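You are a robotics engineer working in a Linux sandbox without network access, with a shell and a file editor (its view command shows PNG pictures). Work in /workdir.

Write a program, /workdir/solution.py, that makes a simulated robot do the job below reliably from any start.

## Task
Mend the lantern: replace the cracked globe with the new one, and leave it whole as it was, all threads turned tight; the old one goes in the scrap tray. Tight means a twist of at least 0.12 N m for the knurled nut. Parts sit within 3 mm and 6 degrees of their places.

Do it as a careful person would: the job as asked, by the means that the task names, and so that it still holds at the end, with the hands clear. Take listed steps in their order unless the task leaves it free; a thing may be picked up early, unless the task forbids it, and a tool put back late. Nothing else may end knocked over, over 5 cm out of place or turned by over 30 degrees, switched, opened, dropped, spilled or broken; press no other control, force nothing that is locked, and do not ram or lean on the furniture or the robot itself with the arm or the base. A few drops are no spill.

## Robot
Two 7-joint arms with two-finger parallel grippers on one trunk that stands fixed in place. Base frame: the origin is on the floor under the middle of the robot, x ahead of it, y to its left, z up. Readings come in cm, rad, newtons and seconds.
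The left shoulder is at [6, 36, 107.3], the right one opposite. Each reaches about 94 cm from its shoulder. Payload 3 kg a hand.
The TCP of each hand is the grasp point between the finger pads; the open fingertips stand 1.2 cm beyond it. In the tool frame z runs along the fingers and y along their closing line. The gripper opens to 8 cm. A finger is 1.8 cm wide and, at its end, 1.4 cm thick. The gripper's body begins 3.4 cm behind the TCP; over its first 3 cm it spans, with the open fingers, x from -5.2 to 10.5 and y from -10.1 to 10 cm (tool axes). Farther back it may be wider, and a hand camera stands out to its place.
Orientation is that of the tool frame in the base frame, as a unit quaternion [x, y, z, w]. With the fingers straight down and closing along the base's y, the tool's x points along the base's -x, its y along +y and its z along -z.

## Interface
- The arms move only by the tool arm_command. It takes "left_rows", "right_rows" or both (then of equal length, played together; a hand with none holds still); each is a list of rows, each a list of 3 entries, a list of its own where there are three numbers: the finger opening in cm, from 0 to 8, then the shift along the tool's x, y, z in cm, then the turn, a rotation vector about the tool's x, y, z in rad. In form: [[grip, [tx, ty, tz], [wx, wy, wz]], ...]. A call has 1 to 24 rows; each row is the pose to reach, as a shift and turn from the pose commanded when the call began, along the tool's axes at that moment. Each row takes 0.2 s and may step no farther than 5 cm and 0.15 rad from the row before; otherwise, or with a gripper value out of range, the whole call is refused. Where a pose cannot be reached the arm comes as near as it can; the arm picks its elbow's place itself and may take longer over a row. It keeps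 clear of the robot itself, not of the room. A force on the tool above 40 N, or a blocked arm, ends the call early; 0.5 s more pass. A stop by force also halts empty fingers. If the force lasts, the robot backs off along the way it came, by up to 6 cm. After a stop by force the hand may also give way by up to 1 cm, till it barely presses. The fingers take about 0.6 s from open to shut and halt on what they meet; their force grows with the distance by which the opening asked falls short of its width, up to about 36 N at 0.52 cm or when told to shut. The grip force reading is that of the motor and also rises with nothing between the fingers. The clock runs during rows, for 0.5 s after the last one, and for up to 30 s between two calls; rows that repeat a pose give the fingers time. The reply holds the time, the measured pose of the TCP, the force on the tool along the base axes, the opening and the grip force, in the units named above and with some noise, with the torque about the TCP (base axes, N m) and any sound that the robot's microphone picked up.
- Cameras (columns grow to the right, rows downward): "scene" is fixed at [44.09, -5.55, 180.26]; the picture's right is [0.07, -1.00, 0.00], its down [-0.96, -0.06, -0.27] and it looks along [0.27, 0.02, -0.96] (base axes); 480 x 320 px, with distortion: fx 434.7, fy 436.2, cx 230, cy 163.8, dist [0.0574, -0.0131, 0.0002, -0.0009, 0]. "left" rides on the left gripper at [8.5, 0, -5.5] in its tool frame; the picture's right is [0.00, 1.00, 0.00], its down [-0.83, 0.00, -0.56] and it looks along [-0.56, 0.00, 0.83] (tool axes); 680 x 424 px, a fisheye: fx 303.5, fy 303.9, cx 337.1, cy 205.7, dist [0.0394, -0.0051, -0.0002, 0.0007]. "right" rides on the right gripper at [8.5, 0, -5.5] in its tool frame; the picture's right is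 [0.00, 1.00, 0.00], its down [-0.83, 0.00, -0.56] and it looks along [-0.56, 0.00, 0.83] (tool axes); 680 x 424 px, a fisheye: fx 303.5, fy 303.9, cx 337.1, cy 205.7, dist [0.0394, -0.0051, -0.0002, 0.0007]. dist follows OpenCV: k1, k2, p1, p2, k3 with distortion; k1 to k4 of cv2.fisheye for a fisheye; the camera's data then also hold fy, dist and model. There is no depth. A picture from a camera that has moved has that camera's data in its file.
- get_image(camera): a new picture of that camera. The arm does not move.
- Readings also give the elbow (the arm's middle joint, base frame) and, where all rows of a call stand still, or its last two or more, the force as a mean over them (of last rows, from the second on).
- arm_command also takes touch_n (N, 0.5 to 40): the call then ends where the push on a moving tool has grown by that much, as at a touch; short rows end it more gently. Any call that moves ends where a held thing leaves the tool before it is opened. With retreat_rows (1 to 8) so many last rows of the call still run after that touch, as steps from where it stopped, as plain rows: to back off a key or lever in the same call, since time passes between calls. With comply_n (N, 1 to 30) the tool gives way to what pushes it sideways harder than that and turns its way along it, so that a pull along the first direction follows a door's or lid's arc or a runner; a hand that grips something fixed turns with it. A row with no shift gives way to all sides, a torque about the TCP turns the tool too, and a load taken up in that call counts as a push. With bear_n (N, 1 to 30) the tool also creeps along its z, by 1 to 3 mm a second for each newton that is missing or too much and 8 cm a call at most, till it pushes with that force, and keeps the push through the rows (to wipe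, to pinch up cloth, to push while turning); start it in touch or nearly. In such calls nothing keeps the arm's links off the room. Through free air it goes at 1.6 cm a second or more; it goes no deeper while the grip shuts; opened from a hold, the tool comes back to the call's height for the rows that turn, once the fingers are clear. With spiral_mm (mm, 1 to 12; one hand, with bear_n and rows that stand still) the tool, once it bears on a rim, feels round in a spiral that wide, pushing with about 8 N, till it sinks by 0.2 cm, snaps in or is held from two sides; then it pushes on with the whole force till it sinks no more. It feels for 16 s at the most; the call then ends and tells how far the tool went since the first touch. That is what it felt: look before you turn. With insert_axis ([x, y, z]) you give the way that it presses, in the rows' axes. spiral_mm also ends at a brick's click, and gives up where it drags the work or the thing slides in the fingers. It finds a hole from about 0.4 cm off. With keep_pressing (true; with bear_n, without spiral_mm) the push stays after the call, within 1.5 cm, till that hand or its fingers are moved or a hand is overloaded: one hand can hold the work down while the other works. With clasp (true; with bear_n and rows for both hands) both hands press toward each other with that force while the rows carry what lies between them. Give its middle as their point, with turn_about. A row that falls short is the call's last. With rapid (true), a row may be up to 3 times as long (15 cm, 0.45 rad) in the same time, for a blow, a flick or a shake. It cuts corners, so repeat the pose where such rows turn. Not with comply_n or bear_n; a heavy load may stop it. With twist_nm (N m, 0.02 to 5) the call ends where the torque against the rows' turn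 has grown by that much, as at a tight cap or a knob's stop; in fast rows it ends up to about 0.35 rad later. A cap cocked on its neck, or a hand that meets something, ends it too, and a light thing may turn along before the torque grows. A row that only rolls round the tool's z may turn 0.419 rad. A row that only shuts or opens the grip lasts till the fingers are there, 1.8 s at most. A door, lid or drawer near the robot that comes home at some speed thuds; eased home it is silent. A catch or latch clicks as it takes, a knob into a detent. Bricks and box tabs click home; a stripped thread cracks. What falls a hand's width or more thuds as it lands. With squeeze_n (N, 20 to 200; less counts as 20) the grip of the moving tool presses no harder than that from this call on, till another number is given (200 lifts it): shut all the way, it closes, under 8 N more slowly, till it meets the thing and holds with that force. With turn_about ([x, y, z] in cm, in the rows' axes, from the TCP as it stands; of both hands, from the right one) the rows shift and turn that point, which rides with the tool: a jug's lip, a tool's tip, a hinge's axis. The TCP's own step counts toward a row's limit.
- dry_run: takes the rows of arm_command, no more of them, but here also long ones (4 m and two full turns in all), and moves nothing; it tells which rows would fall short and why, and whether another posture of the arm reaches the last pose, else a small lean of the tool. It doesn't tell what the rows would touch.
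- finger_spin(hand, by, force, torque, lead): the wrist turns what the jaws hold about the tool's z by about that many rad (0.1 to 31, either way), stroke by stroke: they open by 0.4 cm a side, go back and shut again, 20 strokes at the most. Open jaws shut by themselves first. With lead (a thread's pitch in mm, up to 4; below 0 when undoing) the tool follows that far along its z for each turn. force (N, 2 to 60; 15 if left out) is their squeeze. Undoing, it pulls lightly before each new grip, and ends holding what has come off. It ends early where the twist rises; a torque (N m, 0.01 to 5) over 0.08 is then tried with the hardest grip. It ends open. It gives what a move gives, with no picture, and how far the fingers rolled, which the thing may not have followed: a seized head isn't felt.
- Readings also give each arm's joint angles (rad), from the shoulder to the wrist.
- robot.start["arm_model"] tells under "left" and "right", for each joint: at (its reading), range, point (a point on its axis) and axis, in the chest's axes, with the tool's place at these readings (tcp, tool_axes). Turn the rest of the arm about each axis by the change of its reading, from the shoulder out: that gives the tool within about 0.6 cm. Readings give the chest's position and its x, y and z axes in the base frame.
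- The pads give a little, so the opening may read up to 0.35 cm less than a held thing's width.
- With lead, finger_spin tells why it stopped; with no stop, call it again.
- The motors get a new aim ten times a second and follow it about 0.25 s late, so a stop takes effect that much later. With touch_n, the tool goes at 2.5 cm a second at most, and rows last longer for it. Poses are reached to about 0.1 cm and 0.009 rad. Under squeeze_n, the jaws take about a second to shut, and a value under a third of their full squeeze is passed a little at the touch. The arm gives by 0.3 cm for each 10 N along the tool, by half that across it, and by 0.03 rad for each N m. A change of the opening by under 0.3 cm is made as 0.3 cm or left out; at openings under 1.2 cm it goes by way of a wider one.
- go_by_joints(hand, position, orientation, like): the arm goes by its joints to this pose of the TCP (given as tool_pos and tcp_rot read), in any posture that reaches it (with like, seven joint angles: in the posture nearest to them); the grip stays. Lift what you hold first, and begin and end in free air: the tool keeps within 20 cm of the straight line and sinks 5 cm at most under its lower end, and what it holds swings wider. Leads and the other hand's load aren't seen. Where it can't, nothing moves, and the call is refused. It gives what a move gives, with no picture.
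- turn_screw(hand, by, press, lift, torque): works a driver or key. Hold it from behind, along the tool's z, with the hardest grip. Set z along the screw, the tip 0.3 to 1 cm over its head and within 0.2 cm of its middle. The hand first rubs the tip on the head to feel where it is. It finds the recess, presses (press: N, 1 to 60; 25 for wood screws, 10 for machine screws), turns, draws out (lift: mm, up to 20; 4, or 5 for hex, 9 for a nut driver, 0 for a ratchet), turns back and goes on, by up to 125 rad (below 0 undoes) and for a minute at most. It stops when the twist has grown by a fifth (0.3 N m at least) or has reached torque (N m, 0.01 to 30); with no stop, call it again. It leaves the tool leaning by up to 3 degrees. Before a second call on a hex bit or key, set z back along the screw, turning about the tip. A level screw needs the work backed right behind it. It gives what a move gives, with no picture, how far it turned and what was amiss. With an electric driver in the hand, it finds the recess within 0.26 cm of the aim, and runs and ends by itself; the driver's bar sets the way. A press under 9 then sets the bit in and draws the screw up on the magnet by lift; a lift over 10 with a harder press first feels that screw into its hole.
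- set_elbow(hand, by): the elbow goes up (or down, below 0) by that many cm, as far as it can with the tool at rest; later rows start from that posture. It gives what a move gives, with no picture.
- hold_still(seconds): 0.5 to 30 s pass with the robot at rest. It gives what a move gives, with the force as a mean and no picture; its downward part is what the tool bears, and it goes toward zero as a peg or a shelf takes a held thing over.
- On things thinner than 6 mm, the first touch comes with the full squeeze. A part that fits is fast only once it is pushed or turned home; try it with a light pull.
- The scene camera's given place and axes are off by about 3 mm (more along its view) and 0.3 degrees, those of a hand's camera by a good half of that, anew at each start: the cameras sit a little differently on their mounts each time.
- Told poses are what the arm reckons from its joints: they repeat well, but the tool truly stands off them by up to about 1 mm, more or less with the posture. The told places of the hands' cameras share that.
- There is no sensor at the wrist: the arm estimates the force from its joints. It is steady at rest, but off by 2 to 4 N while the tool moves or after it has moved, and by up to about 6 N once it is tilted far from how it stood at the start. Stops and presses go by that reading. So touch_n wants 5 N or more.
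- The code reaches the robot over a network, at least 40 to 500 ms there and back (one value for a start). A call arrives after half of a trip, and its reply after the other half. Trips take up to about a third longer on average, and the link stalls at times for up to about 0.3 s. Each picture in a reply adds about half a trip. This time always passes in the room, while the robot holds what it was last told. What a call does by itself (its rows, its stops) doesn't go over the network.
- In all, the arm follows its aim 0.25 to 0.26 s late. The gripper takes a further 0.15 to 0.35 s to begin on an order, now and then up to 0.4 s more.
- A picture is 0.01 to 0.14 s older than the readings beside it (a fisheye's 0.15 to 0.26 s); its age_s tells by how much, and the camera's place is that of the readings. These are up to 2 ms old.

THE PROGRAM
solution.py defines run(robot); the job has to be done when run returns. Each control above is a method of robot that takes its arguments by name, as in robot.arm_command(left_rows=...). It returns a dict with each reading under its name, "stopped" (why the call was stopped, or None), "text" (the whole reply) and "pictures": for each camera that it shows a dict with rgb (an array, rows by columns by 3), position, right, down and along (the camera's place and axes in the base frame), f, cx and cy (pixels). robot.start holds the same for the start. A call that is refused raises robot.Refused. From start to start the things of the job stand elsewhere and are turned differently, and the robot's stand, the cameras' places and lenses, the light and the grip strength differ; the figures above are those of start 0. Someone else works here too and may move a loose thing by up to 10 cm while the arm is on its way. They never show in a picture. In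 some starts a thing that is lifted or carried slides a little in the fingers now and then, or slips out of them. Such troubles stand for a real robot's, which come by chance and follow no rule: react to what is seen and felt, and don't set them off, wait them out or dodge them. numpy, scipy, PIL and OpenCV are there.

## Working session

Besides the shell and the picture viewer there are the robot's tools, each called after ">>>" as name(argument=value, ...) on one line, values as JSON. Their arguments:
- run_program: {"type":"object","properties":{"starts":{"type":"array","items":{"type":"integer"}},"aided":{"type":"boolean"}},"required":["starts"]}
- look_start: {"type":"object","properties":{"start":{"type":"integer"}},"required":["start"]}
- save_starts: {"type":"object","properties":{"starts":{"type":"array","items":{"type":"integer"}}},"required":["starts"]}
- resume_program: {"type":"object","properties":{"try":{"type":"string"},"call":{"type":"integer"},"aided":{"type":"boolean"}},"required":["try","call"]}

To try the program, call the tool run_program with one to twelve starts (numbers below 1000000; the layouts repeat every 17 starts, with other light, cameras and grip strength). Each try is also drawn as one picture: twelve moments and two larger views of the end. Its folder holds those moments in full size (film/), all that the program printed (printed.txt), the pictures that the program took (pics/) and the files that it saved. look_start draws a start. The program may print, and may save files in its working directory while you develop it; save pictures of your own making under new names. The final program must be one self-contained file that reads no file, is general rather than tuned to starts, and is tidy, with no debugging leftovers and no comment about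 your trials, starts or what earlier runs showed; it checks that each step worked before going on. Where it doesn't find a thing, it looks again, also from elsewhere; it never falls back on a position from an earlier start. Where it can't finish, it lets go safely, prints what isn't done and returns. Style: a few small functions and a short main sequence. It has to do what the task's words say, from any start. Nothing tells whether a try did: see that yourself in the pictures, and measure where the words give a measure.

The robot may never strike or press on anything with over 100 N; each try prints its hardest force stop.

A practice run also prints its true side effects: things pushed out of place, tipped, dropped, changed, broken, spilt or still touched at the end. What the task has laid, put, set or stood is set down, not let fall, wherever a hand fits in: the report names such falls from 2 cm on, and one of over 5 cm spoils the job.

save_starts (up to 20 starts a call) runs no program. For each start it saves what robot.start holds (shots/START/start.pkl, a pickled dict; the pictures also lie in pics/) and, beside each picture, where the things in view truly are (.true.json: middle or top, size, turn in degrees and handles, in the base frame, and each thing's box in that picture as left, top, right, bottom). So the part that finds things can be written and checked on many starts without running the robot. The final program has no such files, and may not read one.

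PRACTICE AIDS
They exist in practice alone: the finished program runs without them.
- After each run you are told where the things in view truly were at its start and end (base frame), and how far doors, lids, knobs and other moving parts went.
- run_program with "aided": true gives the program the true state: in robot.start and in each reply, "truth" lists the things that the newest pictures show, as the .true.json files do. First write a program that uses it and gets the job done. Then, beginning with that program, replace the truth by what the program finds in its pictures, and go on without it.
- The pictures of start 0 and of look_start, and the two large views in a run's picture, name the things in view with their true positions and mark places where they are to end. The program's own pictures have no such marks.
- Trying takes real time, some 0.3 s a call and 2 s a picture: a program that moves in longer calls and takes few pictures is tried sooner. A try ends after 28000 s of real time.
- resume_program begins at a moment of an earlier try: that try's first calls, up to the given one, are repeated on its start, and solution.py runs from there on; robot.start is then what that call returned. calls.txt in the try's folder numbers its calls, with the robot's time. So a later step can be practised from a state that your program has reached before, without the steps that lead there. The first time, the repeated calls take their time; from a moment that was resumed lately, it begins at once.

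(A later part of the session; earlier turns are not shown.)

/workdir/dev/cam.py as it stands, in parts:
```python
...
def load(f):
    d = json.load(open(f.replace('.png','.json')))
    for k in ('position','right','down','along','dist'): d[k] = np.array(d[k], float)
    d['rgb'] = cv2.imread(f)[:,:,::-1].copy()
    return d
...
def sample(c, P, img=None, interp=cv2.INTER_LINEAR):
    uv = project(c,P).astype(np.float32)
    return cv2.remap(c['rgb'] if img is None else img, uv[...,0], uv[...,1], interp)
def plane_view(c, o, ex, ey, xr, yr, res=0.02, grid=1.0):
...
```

View /tmp/m.png

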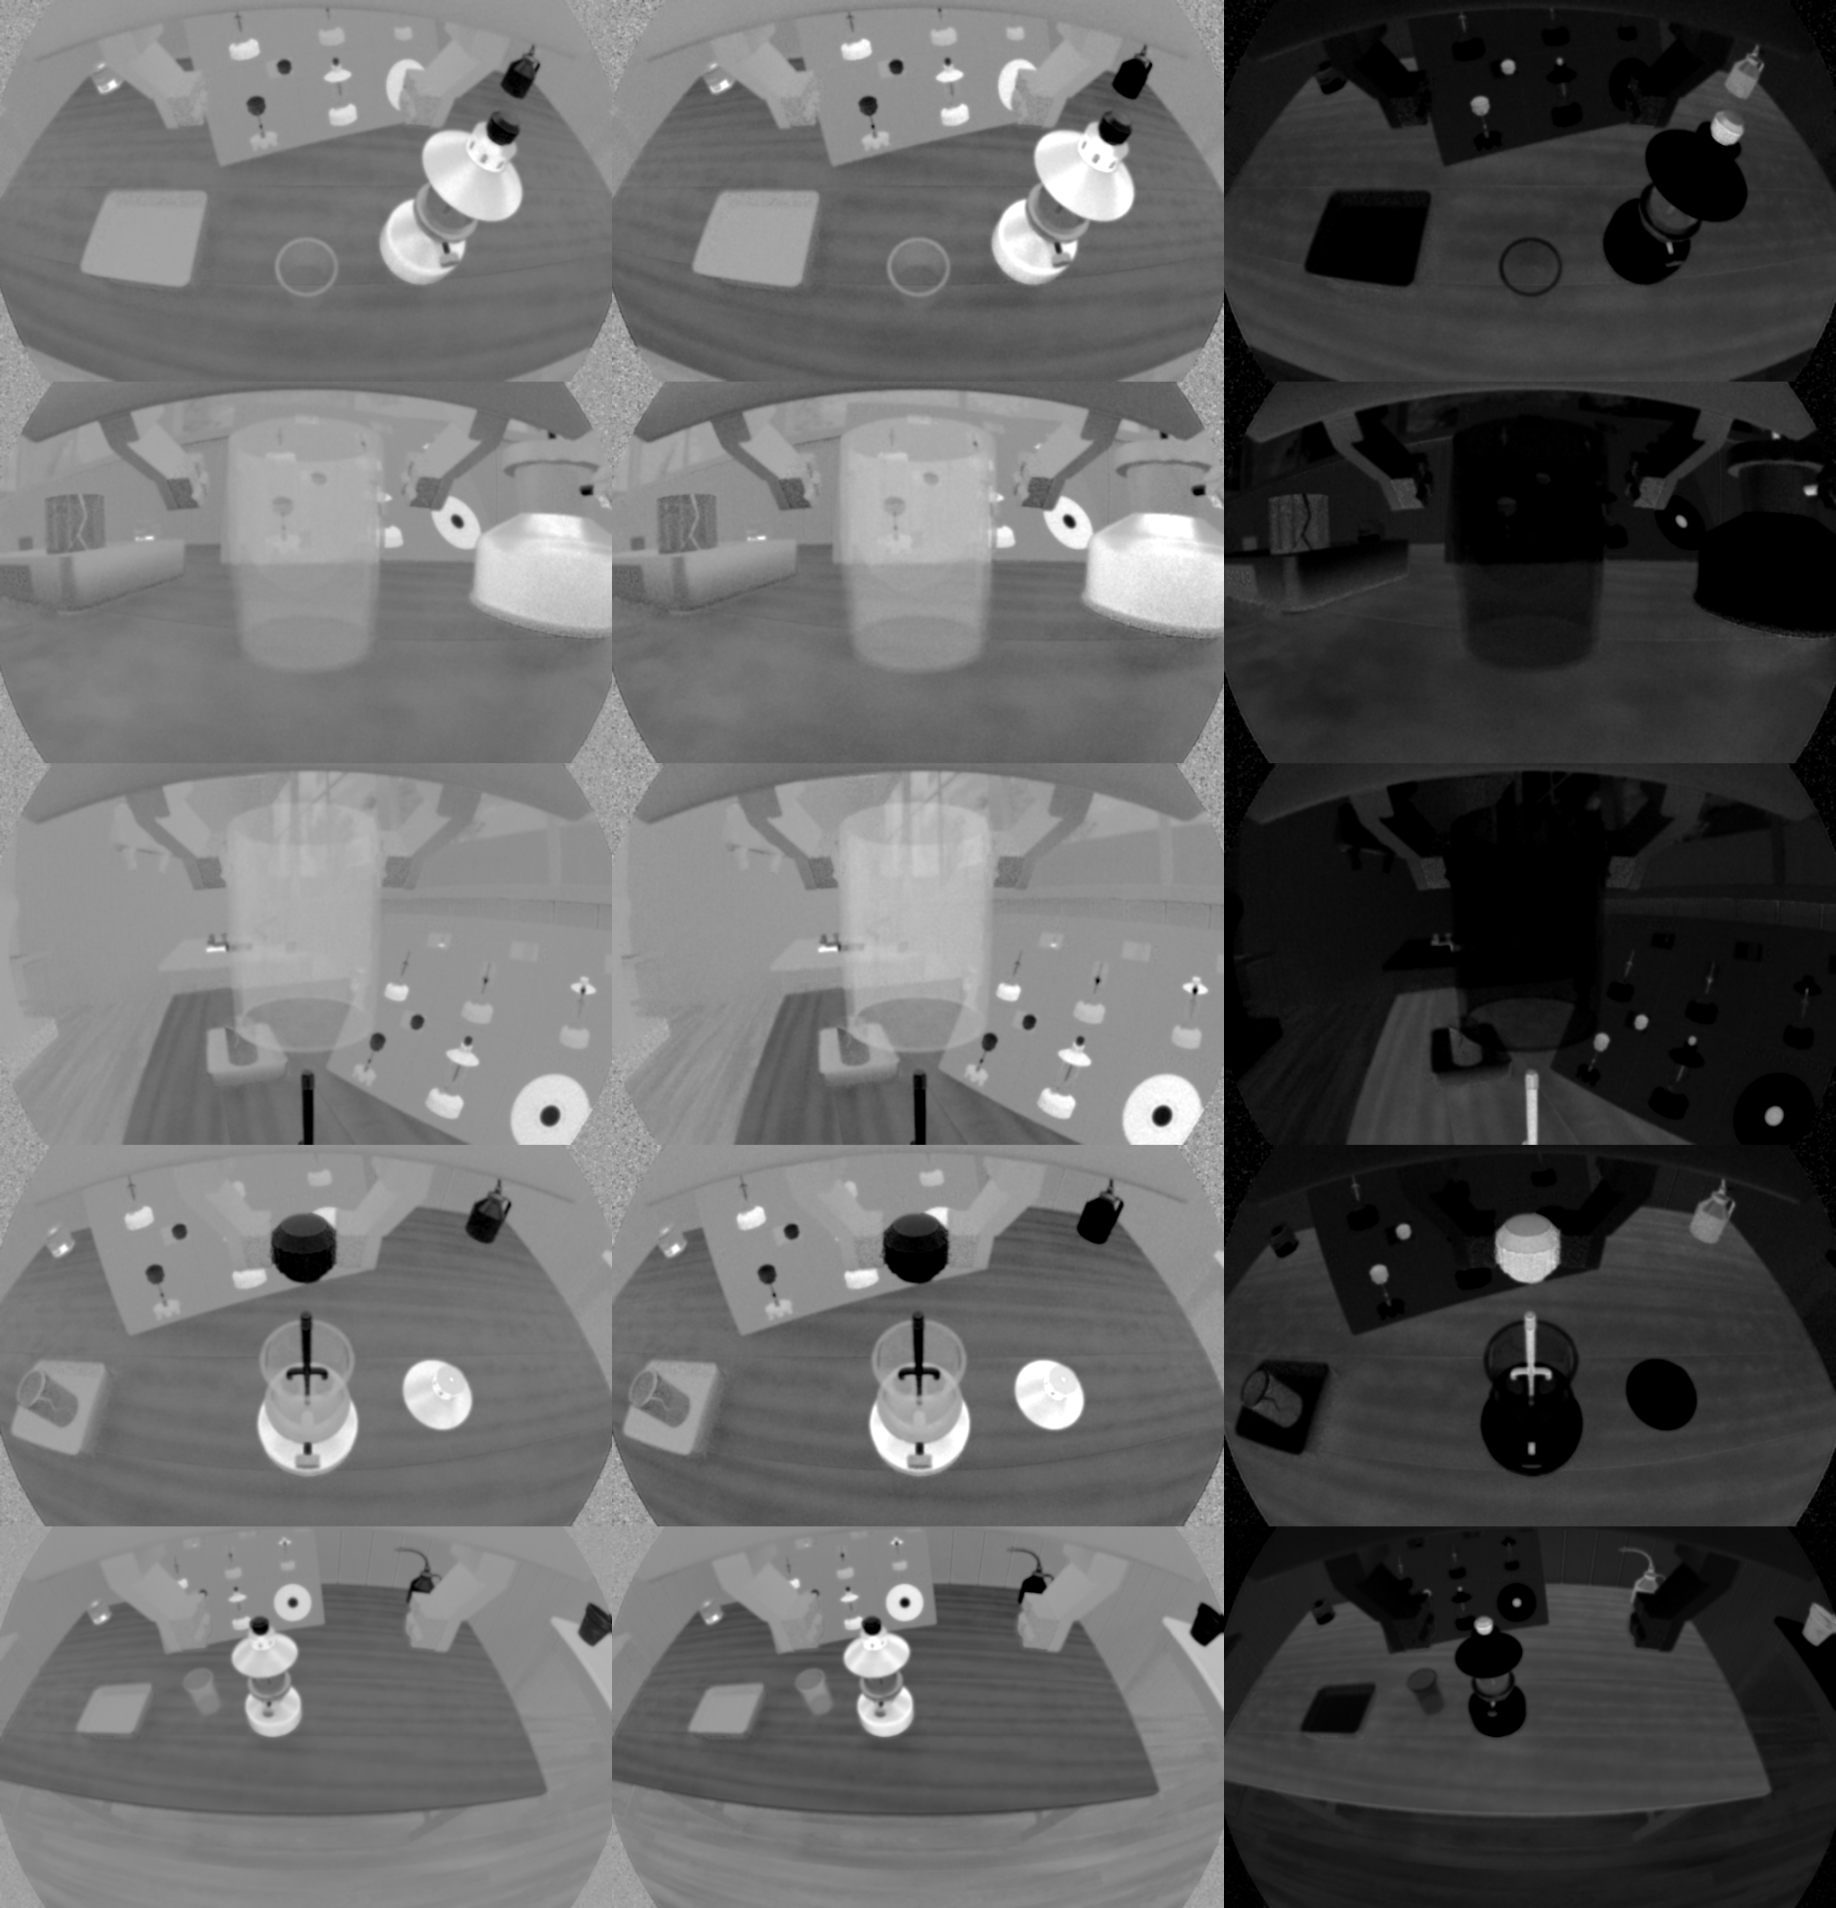

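```bash
cd /workdir; cat > /tmp/a.py <<'E'
import sys; sys.path.insert(0,'dev')
from cam import *
def alltruth(i):
    T={}
    for c in ['scene','left','right']:
        for t in json.load(open(f'shots/{i}/pics/000_{c}.true.json'))['things']:
            if 'centre' in t: T[t['name']]=t
    return T
for i in range(17):
    T=alltruth(i); L=np.array(T['knurled nut']['centre']); G=np.array(T['new globe']['centre'])
    out=[]
    for cam in ['right','left','scene']:
        c=load(f'shots/{i}/pics/000_{cam}.png'); im=cv2.GaussianBlur(c['rgb'].astype(np.float32),(0,0),0.8); r,g,b=im[...,0],im[...,1],im[...,2]
        cool=(b-r)/(r+g+b+30)
        def at(P,rad=0.5,img=cool):
            d=np.random.RandomState(0).uniform(-rad,rad,(1,60,3))*[1,1,0]
            return float(np.median(sample(c,np.array(P)+d,img)))
        out.append('wood %.2f nut %.2f hood %.2f glass %.2f tray %.2f lum %3d'%(at([L[0]-5,L[1]+(20 if cam=='left' else -15),74],8),at(L+[0,0,0.5],0.3),at(L+[-3.5,0,-4]),at(G,1.5),at([L[0],L[1]+36,74.4],3),at([L[0]-5,L[1]-15,74],8,g)))
    print(i,' | '.join(out))
E
python3 /tmp/a.py; cat > /tmp/b.py <<'E'
import sys; sys.path.insert(0,'dev')
from cam import *
import matplotlib; 
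E
python3 -c "import matplotlib; print(matplotlib.__version__)"
cat > /tmp/b.py <<'E'
import sys; sys.path.insert(0,'dev')
from cam import *
c=load('runs/006_start0/pics/110_right.png'); L=np.array([73,-19,74.]); d=L-c['position']; d[2]=0; d/=np.linalg.norm(d); print(c['position'])
a=plane_view(c,L,np.cross(d,[0,0,1]),[0,0,1],(-7,7),(-3,21),0.02)
c=load('runs/005_start0/pics/058_right.png'); d=L-c['position']; d[2]=0; d/=np.linalg.norm(d); print(c['position'])
b=plane_view(c,L,np.cross(d,[0,0,1]),[0,0,1],(-7,7),(-3,21),0.02)
cv2.imwrite('/tmp/m.png',np.hstack([a,b]))
E
python3 /tmp/b.py
```

```text
0 wood -0.11 nut -0.22 hood 0.15 glass -0.04 tray 0.01 lum 165 | wood -0.13 nut -0.20 hood 0.13 glass -0.07 tray -0.00 lum 168 | wood -0.12 nut -0.30 hood 0.17 glass -0.13 tray 0.00 lum 154
1 wood -0.14 nut -0.25 hood 0.11 glass -0.04 tray -0.01 lum 137 | wood -0.14 nut -0.32 hood 0.13 glass -0.08 tray -0.01 lum 149 | wood -0.13 nut -0.29 hood 0.18 glass -0.12 tray 0.01 lum 141
2 wood -0.15 nut -0.24 hood 0.11 glass -0.06 tray -0.02 lum 151 | wood -0.13 nut -0.24 hood 0.13 glass -0.07 tray 0.00 lum 157 | wood -0.07 nut -0.11 hood 0.00 glass -0.07 tray -0.01 lum 153
3 wood -0.11 nut -0.20 hood 0.16 glass -0.04 tray 0.01 lum 152 | wood -0.09 nut -0.18 hood 0.16 glass -0.04 tray 0.03 lum 162 | wood -0.03 nut -0.32 hood 0.17 glass -0.15 tray -0.03 lum 139
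4 wood -0.13 nut -0.30 hood 0.13 glass -0.04 tray -0.00 lum 182 | wood -0.12 nut -0.22 hood 0.14 glass -0.11 tray 0.00 lum 174 | wood -0.14 nut -0.29 hood 0.15 glass -0.13 tray -0.01 lum 143
5 wood -0.13 nut -0.25 hood 0.13 glass -0.04 tray -0.01 lum 166 | wood -0.14 nut -0.30 hood 0.12 glass -0.10 tray -0.02 lum 155 | wood -0.14 nut -0.30 hood 0.14 glass -0.14 tray -0.01 lum 148
6 wood -0.11 nut -0.28 hood 0.15 glass -0.05 tray 0.02 lum 140 | wood -0.12 nut -0.27 hood 0.12 glass -0.07 tray 0.00 lum 169 | wood -0.12 nut -0.30 hood 0.20 glass -0.12 tray 0.00 lum 157
7 wood -0.14 nut -0.32 hood 0.13 glass -0.05 tray -0.01 lum 133 | wood -0.16 nut -0.34 hood 0.09 glass -0.06 tray -0.03 lum 138 | wood -0.01 nut -0.31 hood 0.18 glass -0.12 tray 0.00 lum 142
8 wood -0.12 nut -0.23 hood 0.14 glass -0.03 tray 0.01 lum 156 | wood -0.14 nut -0.27 hood 0.16 glass -0.07 tray -0.01 lum 158 | wood -0.14 nut -0.31 hood 0.19 glass -0.12 tray -0.01 lum 135
9 wood -0.17 nut -0.35 hood 0.09 glass -0.07 tray -0.03 lum 142 | wood -0.15 nut -0.31 hood 0.10 glass -0.07 tray -0.01 lum 134 | wood -0.16 nut -0.28 hood 0.13 glass -0.14 tray -0.03 lum 138
10 wood -0.13 nut -0.24 hood 0.12 glass -0.05 tray -0.01 lum 154 | wood -0.17 nut -0.29 hood 0.09 glass -0.11 tray -0.04 lum 144 | wood -0.15 nut -0.32 hood 0.16 glass -0.14 tray -0.02 lum 161
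11 wood -0.15 nut -0.27 hood 0.12 glass -0.07 tray -0.02 lum 159 | wood -0.13 nut -0.28 hood 0.11 glass -0.08 tray -0.00 lum 162 | wood -0.14 nut -0.32 hood 0.19 glass -0.14 tray -0.01 lum 149
12 wood -0.13 nut -0.31 hood 0.12 glass -0.04 tray -0.00 lum 164 | wood -0.12 nut 0.01 hood 0.01 glass -0.04 tray 0.01 lum 170 | wood -0.13 nut -0.30 hood 0.19 glass -0.11 tray 0.00 lum 136
13 wood -0.14 nut -0.31 hood 0.11 glass -0.05 tray -0.01 lum 158 | wood -0.12 nut 0.01 hood 0.05 glass -0.03 tray 0.01 lum 166 | wood -0.03 nut -0.31 hood 0.17 glass -0.10 tray -0.00 lum 140
14 wood -0.11 nut -0.02 hood 0.14 glass -0.02 tray 0.02 lum 170 | wood -0.15 nut -0.30 hood 0.11 glass -0.05 tray -0.02 lum 157 | wood -0.14 nut -0.32 hood 0.17 glass -0.13 tray -0.02 lum 160
15 wood -0.15 nut -0.27 hood 0.11 glass -0.04 tray -0.01 lum 159 | wood -0.17 nut -0.30 hood 0.09 glass -0.11 tray -0.03 lum 151 | wood -0.02 nut -0.34 hood 0.15 glass -0.14 tray -0.02 lum 104
16 wood -0.14 nut -0.25 hood 0.12 glass -0.04 tray -0.00 lum 148 | wood -0.14 nut -0.28 hood 0.12 glass -0.05 tray -0.01 lum 160 | wood -0.15 nut -0.31 hood 0.15 glass -0.14 tray -0.03 lum 152
[58.25 -6.4  84.42]
[ 66.82 -35.77  86.32]Traceback (most recent call last):
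  File "<string>", line 1, in <module>
    import matplotlib; print(matplotlib.__version__)
    ^^^^^^^^^^^^^^^^^
ModuleNotFoundError: No module named 'matplotlib'
```

View /tmp/m.png

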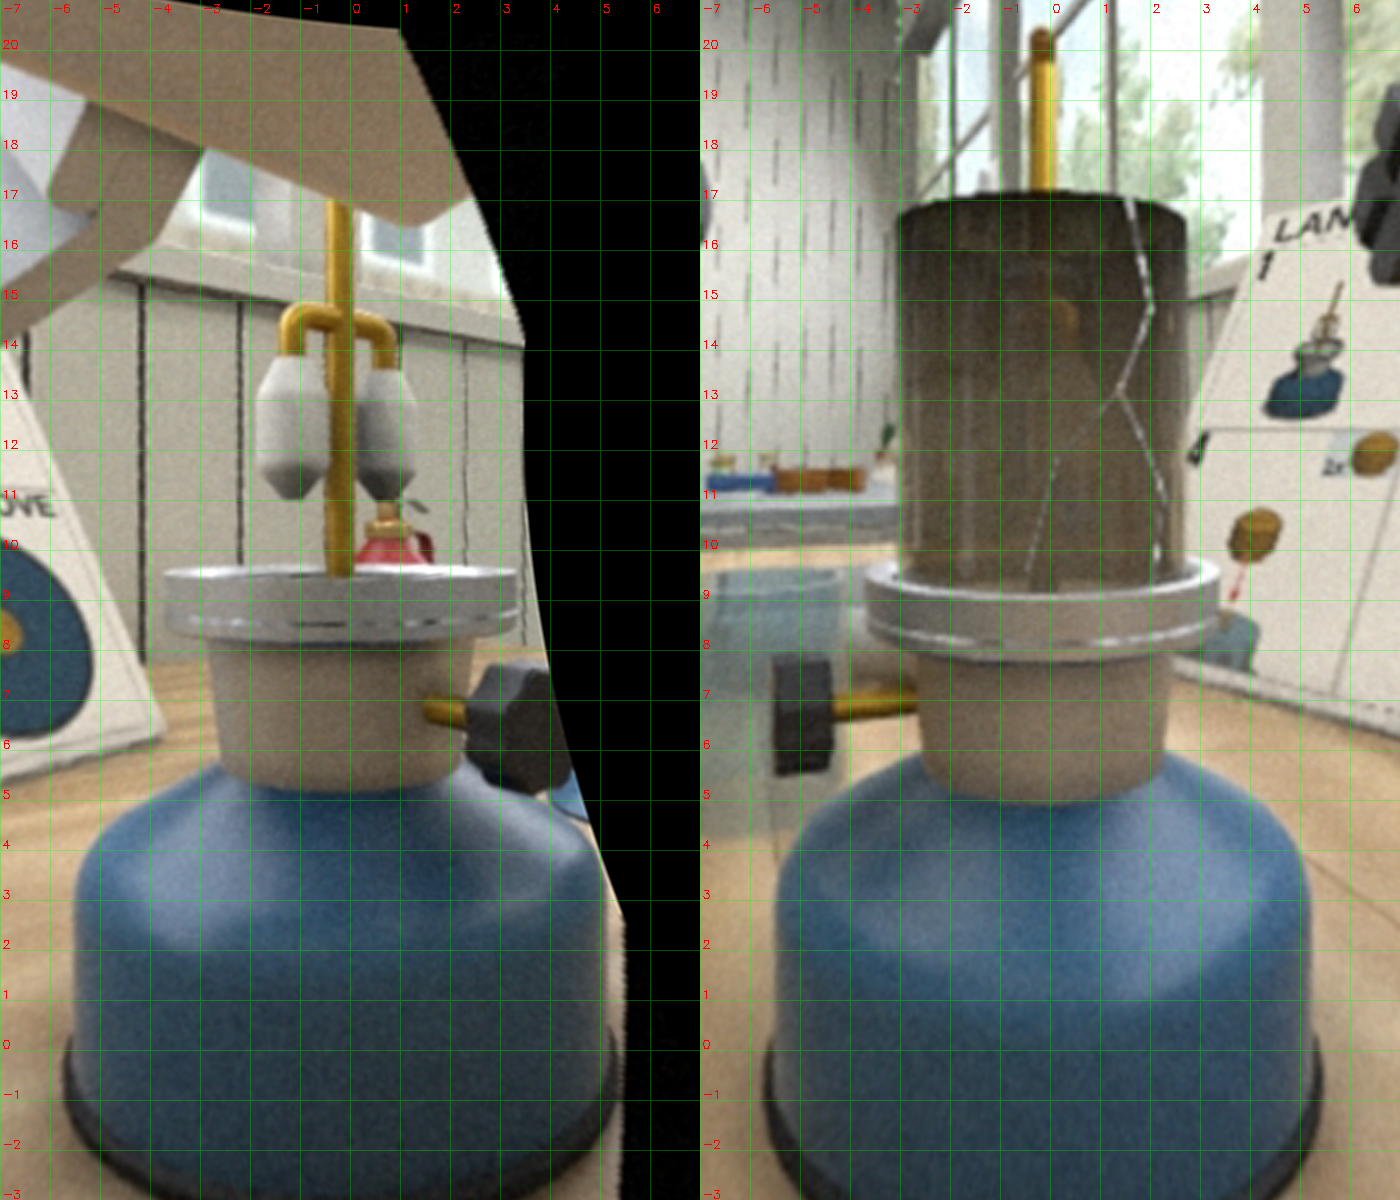

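```bash
cd /workdir; ls; ls dev; cat dev/base.py; cat dev/cam.py; cat dev/mont.py; cat dev/short.py
```

```text
dev
pics
runs
shots
solution.py
start0
base.py
cam.py
e1.py
e2.py
e3.py
e4.py
e5.py
e6.py
e7.py
e8.py
mont.py
short.py
import numpy as np, cv2, json, pickle, time
from scipy.spatial.transform import Rotation as Rot

def tool_axes(yaw, tilt=0.0, cam_up=False):
    """fingers point down, leaning by tilt toward the heading yaw (deg)."""
    R = Rot.from_euler('z', yaw, degrees=True) * Rot.from_euler('y', -tilt, degrees=True) * Rot.from_quat([0,1,0,0])
    if cam_up: R = R * Rot.from_euler('z', 180, degrees=True)
    return R

class Arm:
    def __init__(s, robot, side):
        s.robot, s.side = robot, side
        s.take(robot.start); s.grip = 8.0
    def take(s, r):
        s.r = r
        s.p = np.array(r[s.side+'_tool_pos'], float); s.R = Rot.from_quat(r[s.side+'_tcp_rot'])
        s.w = r[s.side+'_width']; s.f = np.array(r[s.side+'_force']); s.q = np.array(r[s.side+'_joint angles'])
        return r
    def move(s, p=None, R=None, grip=None, step=4.0, wstep=0.14, hold=0, **kw):
        p = s.p if p is None else np.array(p, float); R = s.R if R is None else R
        if grip is not None: s.grip = grip
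        while True:
            d = s.R.inv().apply(p - s.p); w = (s.R.inv()*R).as_rotvec()
            n = max(1, int(np.ceil(max(np.linalg.norm(d)/step, np.linalg.norm(w)/wstep))))
            rows = [[s.grip, (d*k/n).tolist(), (w*k/n).tolist()] for k in range(1, min(n,24)+1)]
            rows += [rows[-1]]*min(hold, 24-len(rows))
            s.take(s.robot.arm_command(**{s.side+'_rows': rows}, **kw))
            if n <= 24 or s.r['stopped']: return s.r
    def joints(s, p, R, like=None):
        kw = {} if like is None else {'like': list(like)}
        return s.take(s.robot.go_by_joints(hand=s.side, position=list(map(float,p)), orientation=R.as_quat().tolist(), **kw))

def truth(r):
    T = {}
    t = r.get('truth')
    if isinstance(t, dict): t = t.get('things', t)
    for x in t or []:
        if 'centre' in x: T[x['name']] = x
    return T

def brief(tag, a):
    r = a.r
    extra = [l for l in r['text'].split('\n') if not l.startswith(('left_','right_','chest','time','right joints','left joints'))]
    print(f"[{r['time']:.1f}] {tag}: p={np.round(a.p,2)} w={a.w} g={r[a.side+'_grasp_force']} f={a.f} t={r[a.side+'_torque']} q={a.q} stop={r['stopped']} {extra}")
def tr(robot, cam='right'):
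    T = truth(robot.get_image(camera=cam))
    print('   truth', {n:(t['centre'], t.get('yaw'), t.get('tilt')) for n,t in T.items() if 'valve' not in n and 'leaf' not in n and 'tray' not in n})
    return T
def settle(a, p, R):
    for _ in range(3):
        a.move(p, R)
        if np.linalg.norm(a.p-p) < 0.05: break
import numpy as np, cv2, json
def load(f):
    d = json.load(open(f.replace('.png','.json')))
    for k in ('position','right','down','along','dist'): d[k] = np.array(d[k], float)
    d['rgb'] = cv2.imread(f)[:,:,::-1].copy()
    return d
def axes(c):
    M = np.array([c['right'], c['down'], c['along']], float)
    u,_,vt = np.linalg.svd(M); return u@vt
def project(c, P):
    P = np.asarray(P, float)
    v = (P - c['position']) @ axes(c).T
    k = c['dist']
    if c['model'] == 'fisheye':
        r = np.hypot(v[...,0], v[...,1]) + 1e-12
        t = np.arctan2(r, v[...,2]); t2 = t*t
        s = t*(1+t2*(k[0]+t2*(k[1]+t2*(k[2]+t2*k[3]))))/r
        x, y = v[...,0]*s, v[...,1]*s
    else:
        a, b = v[...,0]/v[...,2], v[...,1]/v[...,2]; r2 = a*a+b*b
        g = 1+r2*(k[0]+r2*(k[1]+r2*k[4]))
        x = a*g+2*k[2]*a*b+k[3]*(r2+2*a*a); y = b*g+k[2]*(r2+2*b*b)+2*k[3]*a*b
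    return np.stack([c['f']*x+c['cx'], c['fy']*y+c['cy']], -1)
def rays(c, uv):
    uv = np.asarray(uv, float)
    x = (uv[...,0]-c['cx'])/c['f']; y = (uv[...,1]-c['cy'])/c['fy']; k = c['dist']
    rd = np.hypot(x,y)+1e-12; t = rd.copy()
    if c['model']=='fisheye':
        for _ in range(12):
            t2=t*t; t = rd/(1+t2*(k[0]+t2*(k[1]+t2*(k[2]+t2*k[3]))))
        v = np.stack([np.sin(t)*x/rd, np.sin(t)*y/rd, np.cos(t)],-1)
    else:
        for _ in range(12):
            t2=t*t; t = rd/(1+t2*(k[0]+t2*k[1]))
        v = np.stack([t*x/rd, t*y/rd, np.ones_like(t)],-1); v/=np.linalg.norm(v,axis=-1,keepdims=True)
    return v @ axes(c)
def sample(c, P, img=None, interp=cv2.INTER_LINEAR):
    uv = project(c,P).astype(np.float32)
    return cv2.remap(c['rgb'] if img is None else img, uv[...,0], uv[...,1], interp)
def plane_view(c, o, ex, ey, xr, yr, res=0.02, grid=1.0):
    xs = np.arange(xr[0], xr[1], res); ys = np.arange(yr[1], yr[0], -res)
    P = np.array(o,float)+xs[None,:,None]*np.array(ex,float)+ys[:,None,None]*np.array(ey,float)
    im = sample(c,P,interp=cv2.INTER_CUBIC)[:,:,::-1].copy()
    if grid:
        ov = im.copy()
        for g in np.arange(np.ceil(xr[0]/grid)*grid, xr[1], grid):
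            u=int(round((g-xr[0])/res)); cv2.line(ov,(u,0),(u,im.shape[0]),(0,255,0),1); cv2.putText(im,'%g'%g,(u+2,12),0,0.4,(0,0,255),1); cv2.putText(ov,'%g'%g,(u+2,12),0,0.4,(0,0,255),1)
        for g in np.arange(np.ceil(yr[0]/grid)*grid, yr[1], grid):
            v=int(round((yr[1]-g)/res)); cv2.line(ov,(0,v),(im.shape[1],v),(0,255,0),1); cv2.putText(im,'%g'%g,(2,v-2),0,0.4,(0,0,255),1); cv2.putText(ov,'%g'%g,(2,v-2),0,0.4,(0,0,255),1)
        im = cv2.addWeighted(im,0.7,ov,0.3,0)
    return im
import cv2,numpy as np,sys
# mont.py out cols scale rot files...
out,cols,sc,rot=sys.argv[1],int(sys.argv[2]),float(sys.argv[3]),int(sys.argv[4])
ims=[]
for f in sys.argv[5:]:
    im=cv2.imread(f)
    if rot: im=cv2.rotate(im,cv2.ROTATE_180)
    im=cv2.resize(im,None,fx=sc,fy=sc,interpolation=cv2.INTER_CUBIC if sc>1 else cv2.INTER_AREA)
    cv2.putText(im,'/'.join(f.split('/')[-3::2]),(5,14),0,0.45,(0,255,255),1)
    ims.append(im)
H=max(i.shape[0] for i in ims);W=max(i.shape[1] for i in ims)
ims=[cv2.copyMakeBorder(i,0,H-i.shape[0],0,W-i.shape[1],0) for i in ims]
while len(ims)%cols: ims.append(np.zeros_like(ims[0]))
cv2.imwrite(out,np.vstack([np.hstack(ims[r:r+cols]) for r in range(0,len(ims),cols)]))
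import sys,re
for l in open(sys.argv[1]):
    l=l.rstrip().replace("'",'').replace('lantern hood','hood').replace('knurled ','').replace(' globe','').replace('gas ','')
    l=re.sub(r'the force on the tool changed.*?got','TOUCH',l)
    l=re.sub(r' t=\[.*?\]','',l); l=re.sub(r'\s+',' ',l)
    print(l[:int(sys.argv[2]) if len(sys.argv)>2 else 250])
```

```bash
cd /workdir; ls runs; ls shots/0 shots/0/pics; cat shots/0/pics/*right.true.json | head -120; cat dev/e6.py
```

```text
002_start0
003_start0
004_start0
005_start0
006_start0
007_start0
008_start1
009_start1
009_start2
shots/0:
pics
start.pkl

shots/0/pics:
000_left.json
000_left.png
000_left.true.json
000_right.json
000_right.png
000_right.true.json
000_scene.json
000_scene.png
000_scene.true.json
{"time_s": 0.0, "things": [{"name": "new globe", "centre": [68.1, -4.5, 77.7], "size": [5.8, 5.8, 7.5], "yaw": -153.0, "tilt": 0, "foot_top_z": [74.0, 81.5], "box": [446, 156, 488, 202]}, {"name": "lantern hood", "centre": [73.0, -19.0, 91.6], "size": [10.0, 10.0, 4.0], "yaw": -90.0, "tilt": 0, "foot_top_z": [89.6, 93.6], "handles": [[73.0, -19.0, 92.7]], "box": [370, 215, 432, 266]}, {"name": "knurled nut", "centre": [73.0, -19.0, 94.7], "size": [2.5, 2.5, 2.1], "yaw": -90.0, "tilt": 0, "foot_top_z": [93.6, 95.7], "box": [398, 253, 416, 272]}, {"name": "cracked globe", "centre": [73.0, -19.0, 86.6], "size": [5.8, 5.8, 7.5], "yaw": -90.0, "tilt": 0, "foot_top_z": [82.9, 90.4], "box": [379, 204, 412, 225]}, {"name": "scrap tray", "top": [73.0, 17.0, 74.4], "size": [16.4, 12.4], "yaw": -90.0}, {"name": "scrap tray", "centre": [73.0, 17.0, 75.7], "size": [17.0, 13.0, 3.5], "yaw": -90.0, "tilt": 0, "foot_top_z": [74.0, 77.5], "box": [501, 165, 580, 224]}, {"name": "gas lantern valve knob", "centre": [68.4, -19.0, 81.2], "handles":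 [[68.3, -19.0, 81.2]], "moves": "turns", "axis": [-1.0, 0.0, 0.0], "pivot": [70.4, -19.0, 81.2], "now": 0.0, "shut_open": [0.0, 180.0], "box": [391, 183, 403, 199]}]}def run(robot):
    a = Arm(robot, 'right'); U=np.array([0,0,1.])
    def yaws():
        T = truth(robot.get_image(camera='right'))
        return (T['knurled nut']['yaw'], T['knurled nut']['centre'], T['gas lantern']['yaw'], T['gas lantern']['centre'])
    def roll(d, **kw):
        n = max(1,int(np.ceil(abs(d)/kw.pop('st',0.4))))
        rows=[[a.grip,[0,0,0],[0,0,d*k/n]] for k in range(1,n+1)]
        a.take(robot.arm_command(right_rows=rows, **kw))
    a.grip=3.8
    print(robot.start['text'], yaws())
    roll(-4.6); a.move(a.p-0.1*U); a.move(grip=0); brief('grip', a); print(yaws())
    roll(3.6); brief('roll', a); print(yaws())
    for k in range(16):
        roll(0.08, st=0.04); t1=a.r['right_torque']
        a.take(robot.hold_still(seconds=1.0)); print(k, a.q[6], t1, a.r['right_torque'], a.f, yaws())
```

```bash
cd /workdir; mkdir -p /tmp/v; python3 dev/mont.py /tmp/v/a.png 2 1.0 1 runs/002_start0/pics/002_right.png runs/002_start0/pics/005_right.png runs/002_start0/pics/008_right.png runs/002_start0/pics/017_right.png; ls runs/00*/pics | grep png | tr '\n' ' '; python3 - <<'E'
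import json,glob
for s in range(17):
    T={}
    for c in ('right','left','scene'):
        for t in json.load(open(f'shots/{s}/pics/000_{c}.true.json'))['things']:
            if 'centre' in t: T[t['name']]=t
    print(s,{n:t['centre'][:2] for n,t in T.items() if n not in('knurled nut','cracked globe','gas lantern valve knob','gas lantern')})
E
```

```text
000_left.png 000_right.png 000_scene.png 002_right.png 005_right.png 008_right.png 013_right.png 014_scene.png 015_left.png 017_right.png 000_left.png 000_right.png 000_scene.png 006_right.png 009_right.png 012_right.png 015_right.png 017_right.png 020_right.png 022_right.png 025_right.png 029_right.png 033_right.png 035_right.png 037_right.png 039_right.png 042_right.png 044_right.png 046_right.png 048_right.png 050_right.png 052_right.png 055_right.png 058_left.png 060_left.png 062_left.png 056_right.png 058_right.png 060_right.png 063_right.png 065_right.png 067_right.png 070_right.png 074_right.png 080_right.png 081_scene.png 083_right.png 085_right.png 087_right.png 092_left.png 095_left.png 098_left.png 101_left.png 106_left.png 108_right.png 110_right.png 113_right.png 116_right.png 118_right.png 122_right.png 127_right.png 129_right.png 132_right.png 134_right.png 137_right.png 142_right.png 145_right.png 151_right.png 153_right.png 156_right.png 159_right.png 164_right.png 168_right.png 170_right.png 172_right.png 175_right.png 178_right.png 181_right.png 183_right.png 178_right.png 182_right.png 184_right.png 187_right.png 190_right.png 193_right.png 197_right.png 200_right.png 203_right.png 206_right.png 209_right.png 212_right.png 216_right.png 219_right.png 222_right.png 225_right.png 228_right.png 231_right.png 234_right.png 000_left.png 000_right.png 000_scene.png 005_right.png 007_right.png 009_right.png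 012_right.png 014_right.png 016_right.png 019_right.png 021_right.png 023_right.png 026_right.png 028_right.png 030_right.png 033_right.png 035_right.png 037_right.png 040_right.png 042_right.png 044_right.png 047_right.png 049_right.png 051_right.png 054_right.png 056_right.png 058_right.png 061_right.png 063_right.png 065_right.png 068_right.png 071_right.png 072_right.png 078_right.png 081_right.png 082_right.png 087_right.png 090_right.png 091_right.png 098_right.png 101_right.png 102_right.png 109_right.png 112_right.png 113_right.png 000_left.png 000_right.png 000_scene.png 002_right.png 007_right.png 010_right.png 018_right.png 020_right.png 027_right.png 030_right.png 039_right.png 040_right.png 047_right.png 050_right.png 059_right.png 060_right.png 067_right.png 070_right.png 079_right.png 080_right.png 086_right.png 089_right.png 098_right.png 099_right.png 106_right.png 109_right.png 117_right.png 118_right.png 125_right.png 127_right.png 134_right.png 000_left.png 000_right.png 000_scene.png 002_right.png 009_right.png 012_right.png 021_right.png 022_right.png 029_right.png 032_right.png 041_right.png 042_right.png 048_right.png 051_right.png 060_right.png 061_right.png 068_right.png 071_right.png 080_right.png 081_right.png 088_right.png 091_right.png 099_right.png 100_right.png 107_right.png 110_right.png 118_right.png 119_right.png 125_right.png 128_right.png 137_right.png 0 {'new globe': [68.1, -4.5], 'lantern hood': [73.0, -19.0], 'scrap tray': [73.0, 17.0]}
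1 {'new globe': [74.3, 1.4], 'lantern hood': [73.0, -14.0], 'scrap tray': [73.0, 22.0]}
2 {'new globe': [72.2, 2.1], 'lantern hood': [73.0, -14.0]}
3 {'new globe': [72.0, -7.7], 'lantern hood': [73.0, -19.0]}
4 {'new globe': [67.1, 1.0], 'lantern hood': [73.0, -19.0], 'scrap tray': [73.0, 17.0]}
5 {'new globe': [62.0, -2.6], 'lantern hood': [73.0, -19.0]}
6 {'new globe': [69.5, 2.5], 'lantern hood': [78.0, -14.0], 'scrap tray': [78.0, 22.0]}
7 {'new globe': [77.8, 5.0], 'lantern hood': [73.0, -9.0], 'scrap tray': [73.0, 27.0]}
8 {'new globe': [84.3, -10.3], 'lantern hood': [73.0, -24.0], 'scrap tray': [73.0, 12.0]}
9 {'new globe': [78.0, -3.0], 'lantern hood': [73.0, -19.0]}
10 {'new globe': [73.4, -3.7], 'lantern hood': [73.0, -24.0]}
11 {'new globe': [74.4, -0.3], 'lantern hood': [78.0, -14.0], 'scrap tray': [78.0, 22.0]}
12 {'new globe': [88.7, -13.3], 'lantern hood': [78.0, -24.0]}
13 {'new globe': [75.7, -15.0], 'lantern hood': [73.0, -29.0]}
14 {'new globe': [74.0, -6.8], 'lantern hood': [73.0, -19.0], 'scrap tray': [73.0, 17.0]}
15 {'new globe': [77.2, 1.0], 'lantern hood': [73.0, -19.0]}
16 {'new globe': [78.9, -4.8], 'lantern hood': [78.0, -19.0]}
```

View /tmp/v/a.png

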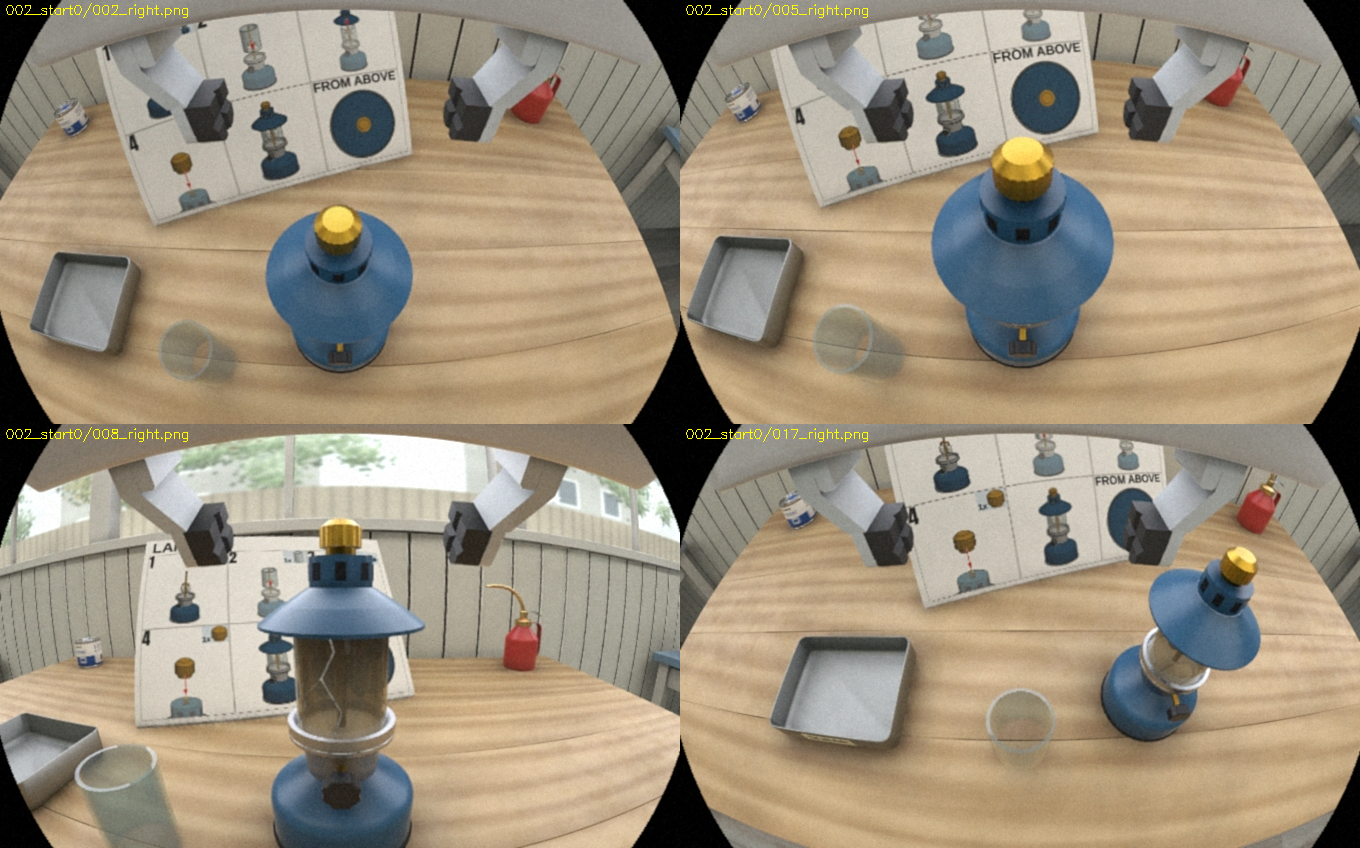

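```bash
cd /workdir; P=runs/006_start0/pics; python3 dev/mont.py /tmp/v/a.png 3 0.75 1 $P/108_right.png $P/110_right.png $P/113_right.png $P/116_right.png $P/118_right.png $P/122_right.png $P/127_right.png $P/129_right.png $P/132_right.png $P/134_right.png $P/137_right.png $P/142_right.png; P=runs/004_start0/pics; python3 dev/mont.py /tmp/v/b.png 3 0.75 1 $P/006_right.png $P/012_right.png $P/020_right.png $P/025_right.png $P/029_right.png $P/033_right.png $P/037_right.png $P/042_right.png $P/046_right.png $P/050_right.png $P/052_right.png $P/055_right.png
```

```text
[ WARN:0@0.012] global loadsave.cpp:275 findDecoder imread_('runs/004_start0/pics/006_right.png'): can't open/read file: check file path/integrity
Traceback (most recent call last):
  File "/workdir/dev/mont.py", line 8, in <module>
    im=cv2.resize(im,None,fx=sc,fy=sc,interpolation=cv2.INTER_CUBIC if sc>1 else cv2.INTER_AREA)
cv2.error: OpenCV(4.12.0) /io/opencv/modules/imgproc/src/resize.cpp:4208: error: (-215:Assertion failed) !ssize.empty() in function 'resize'
```

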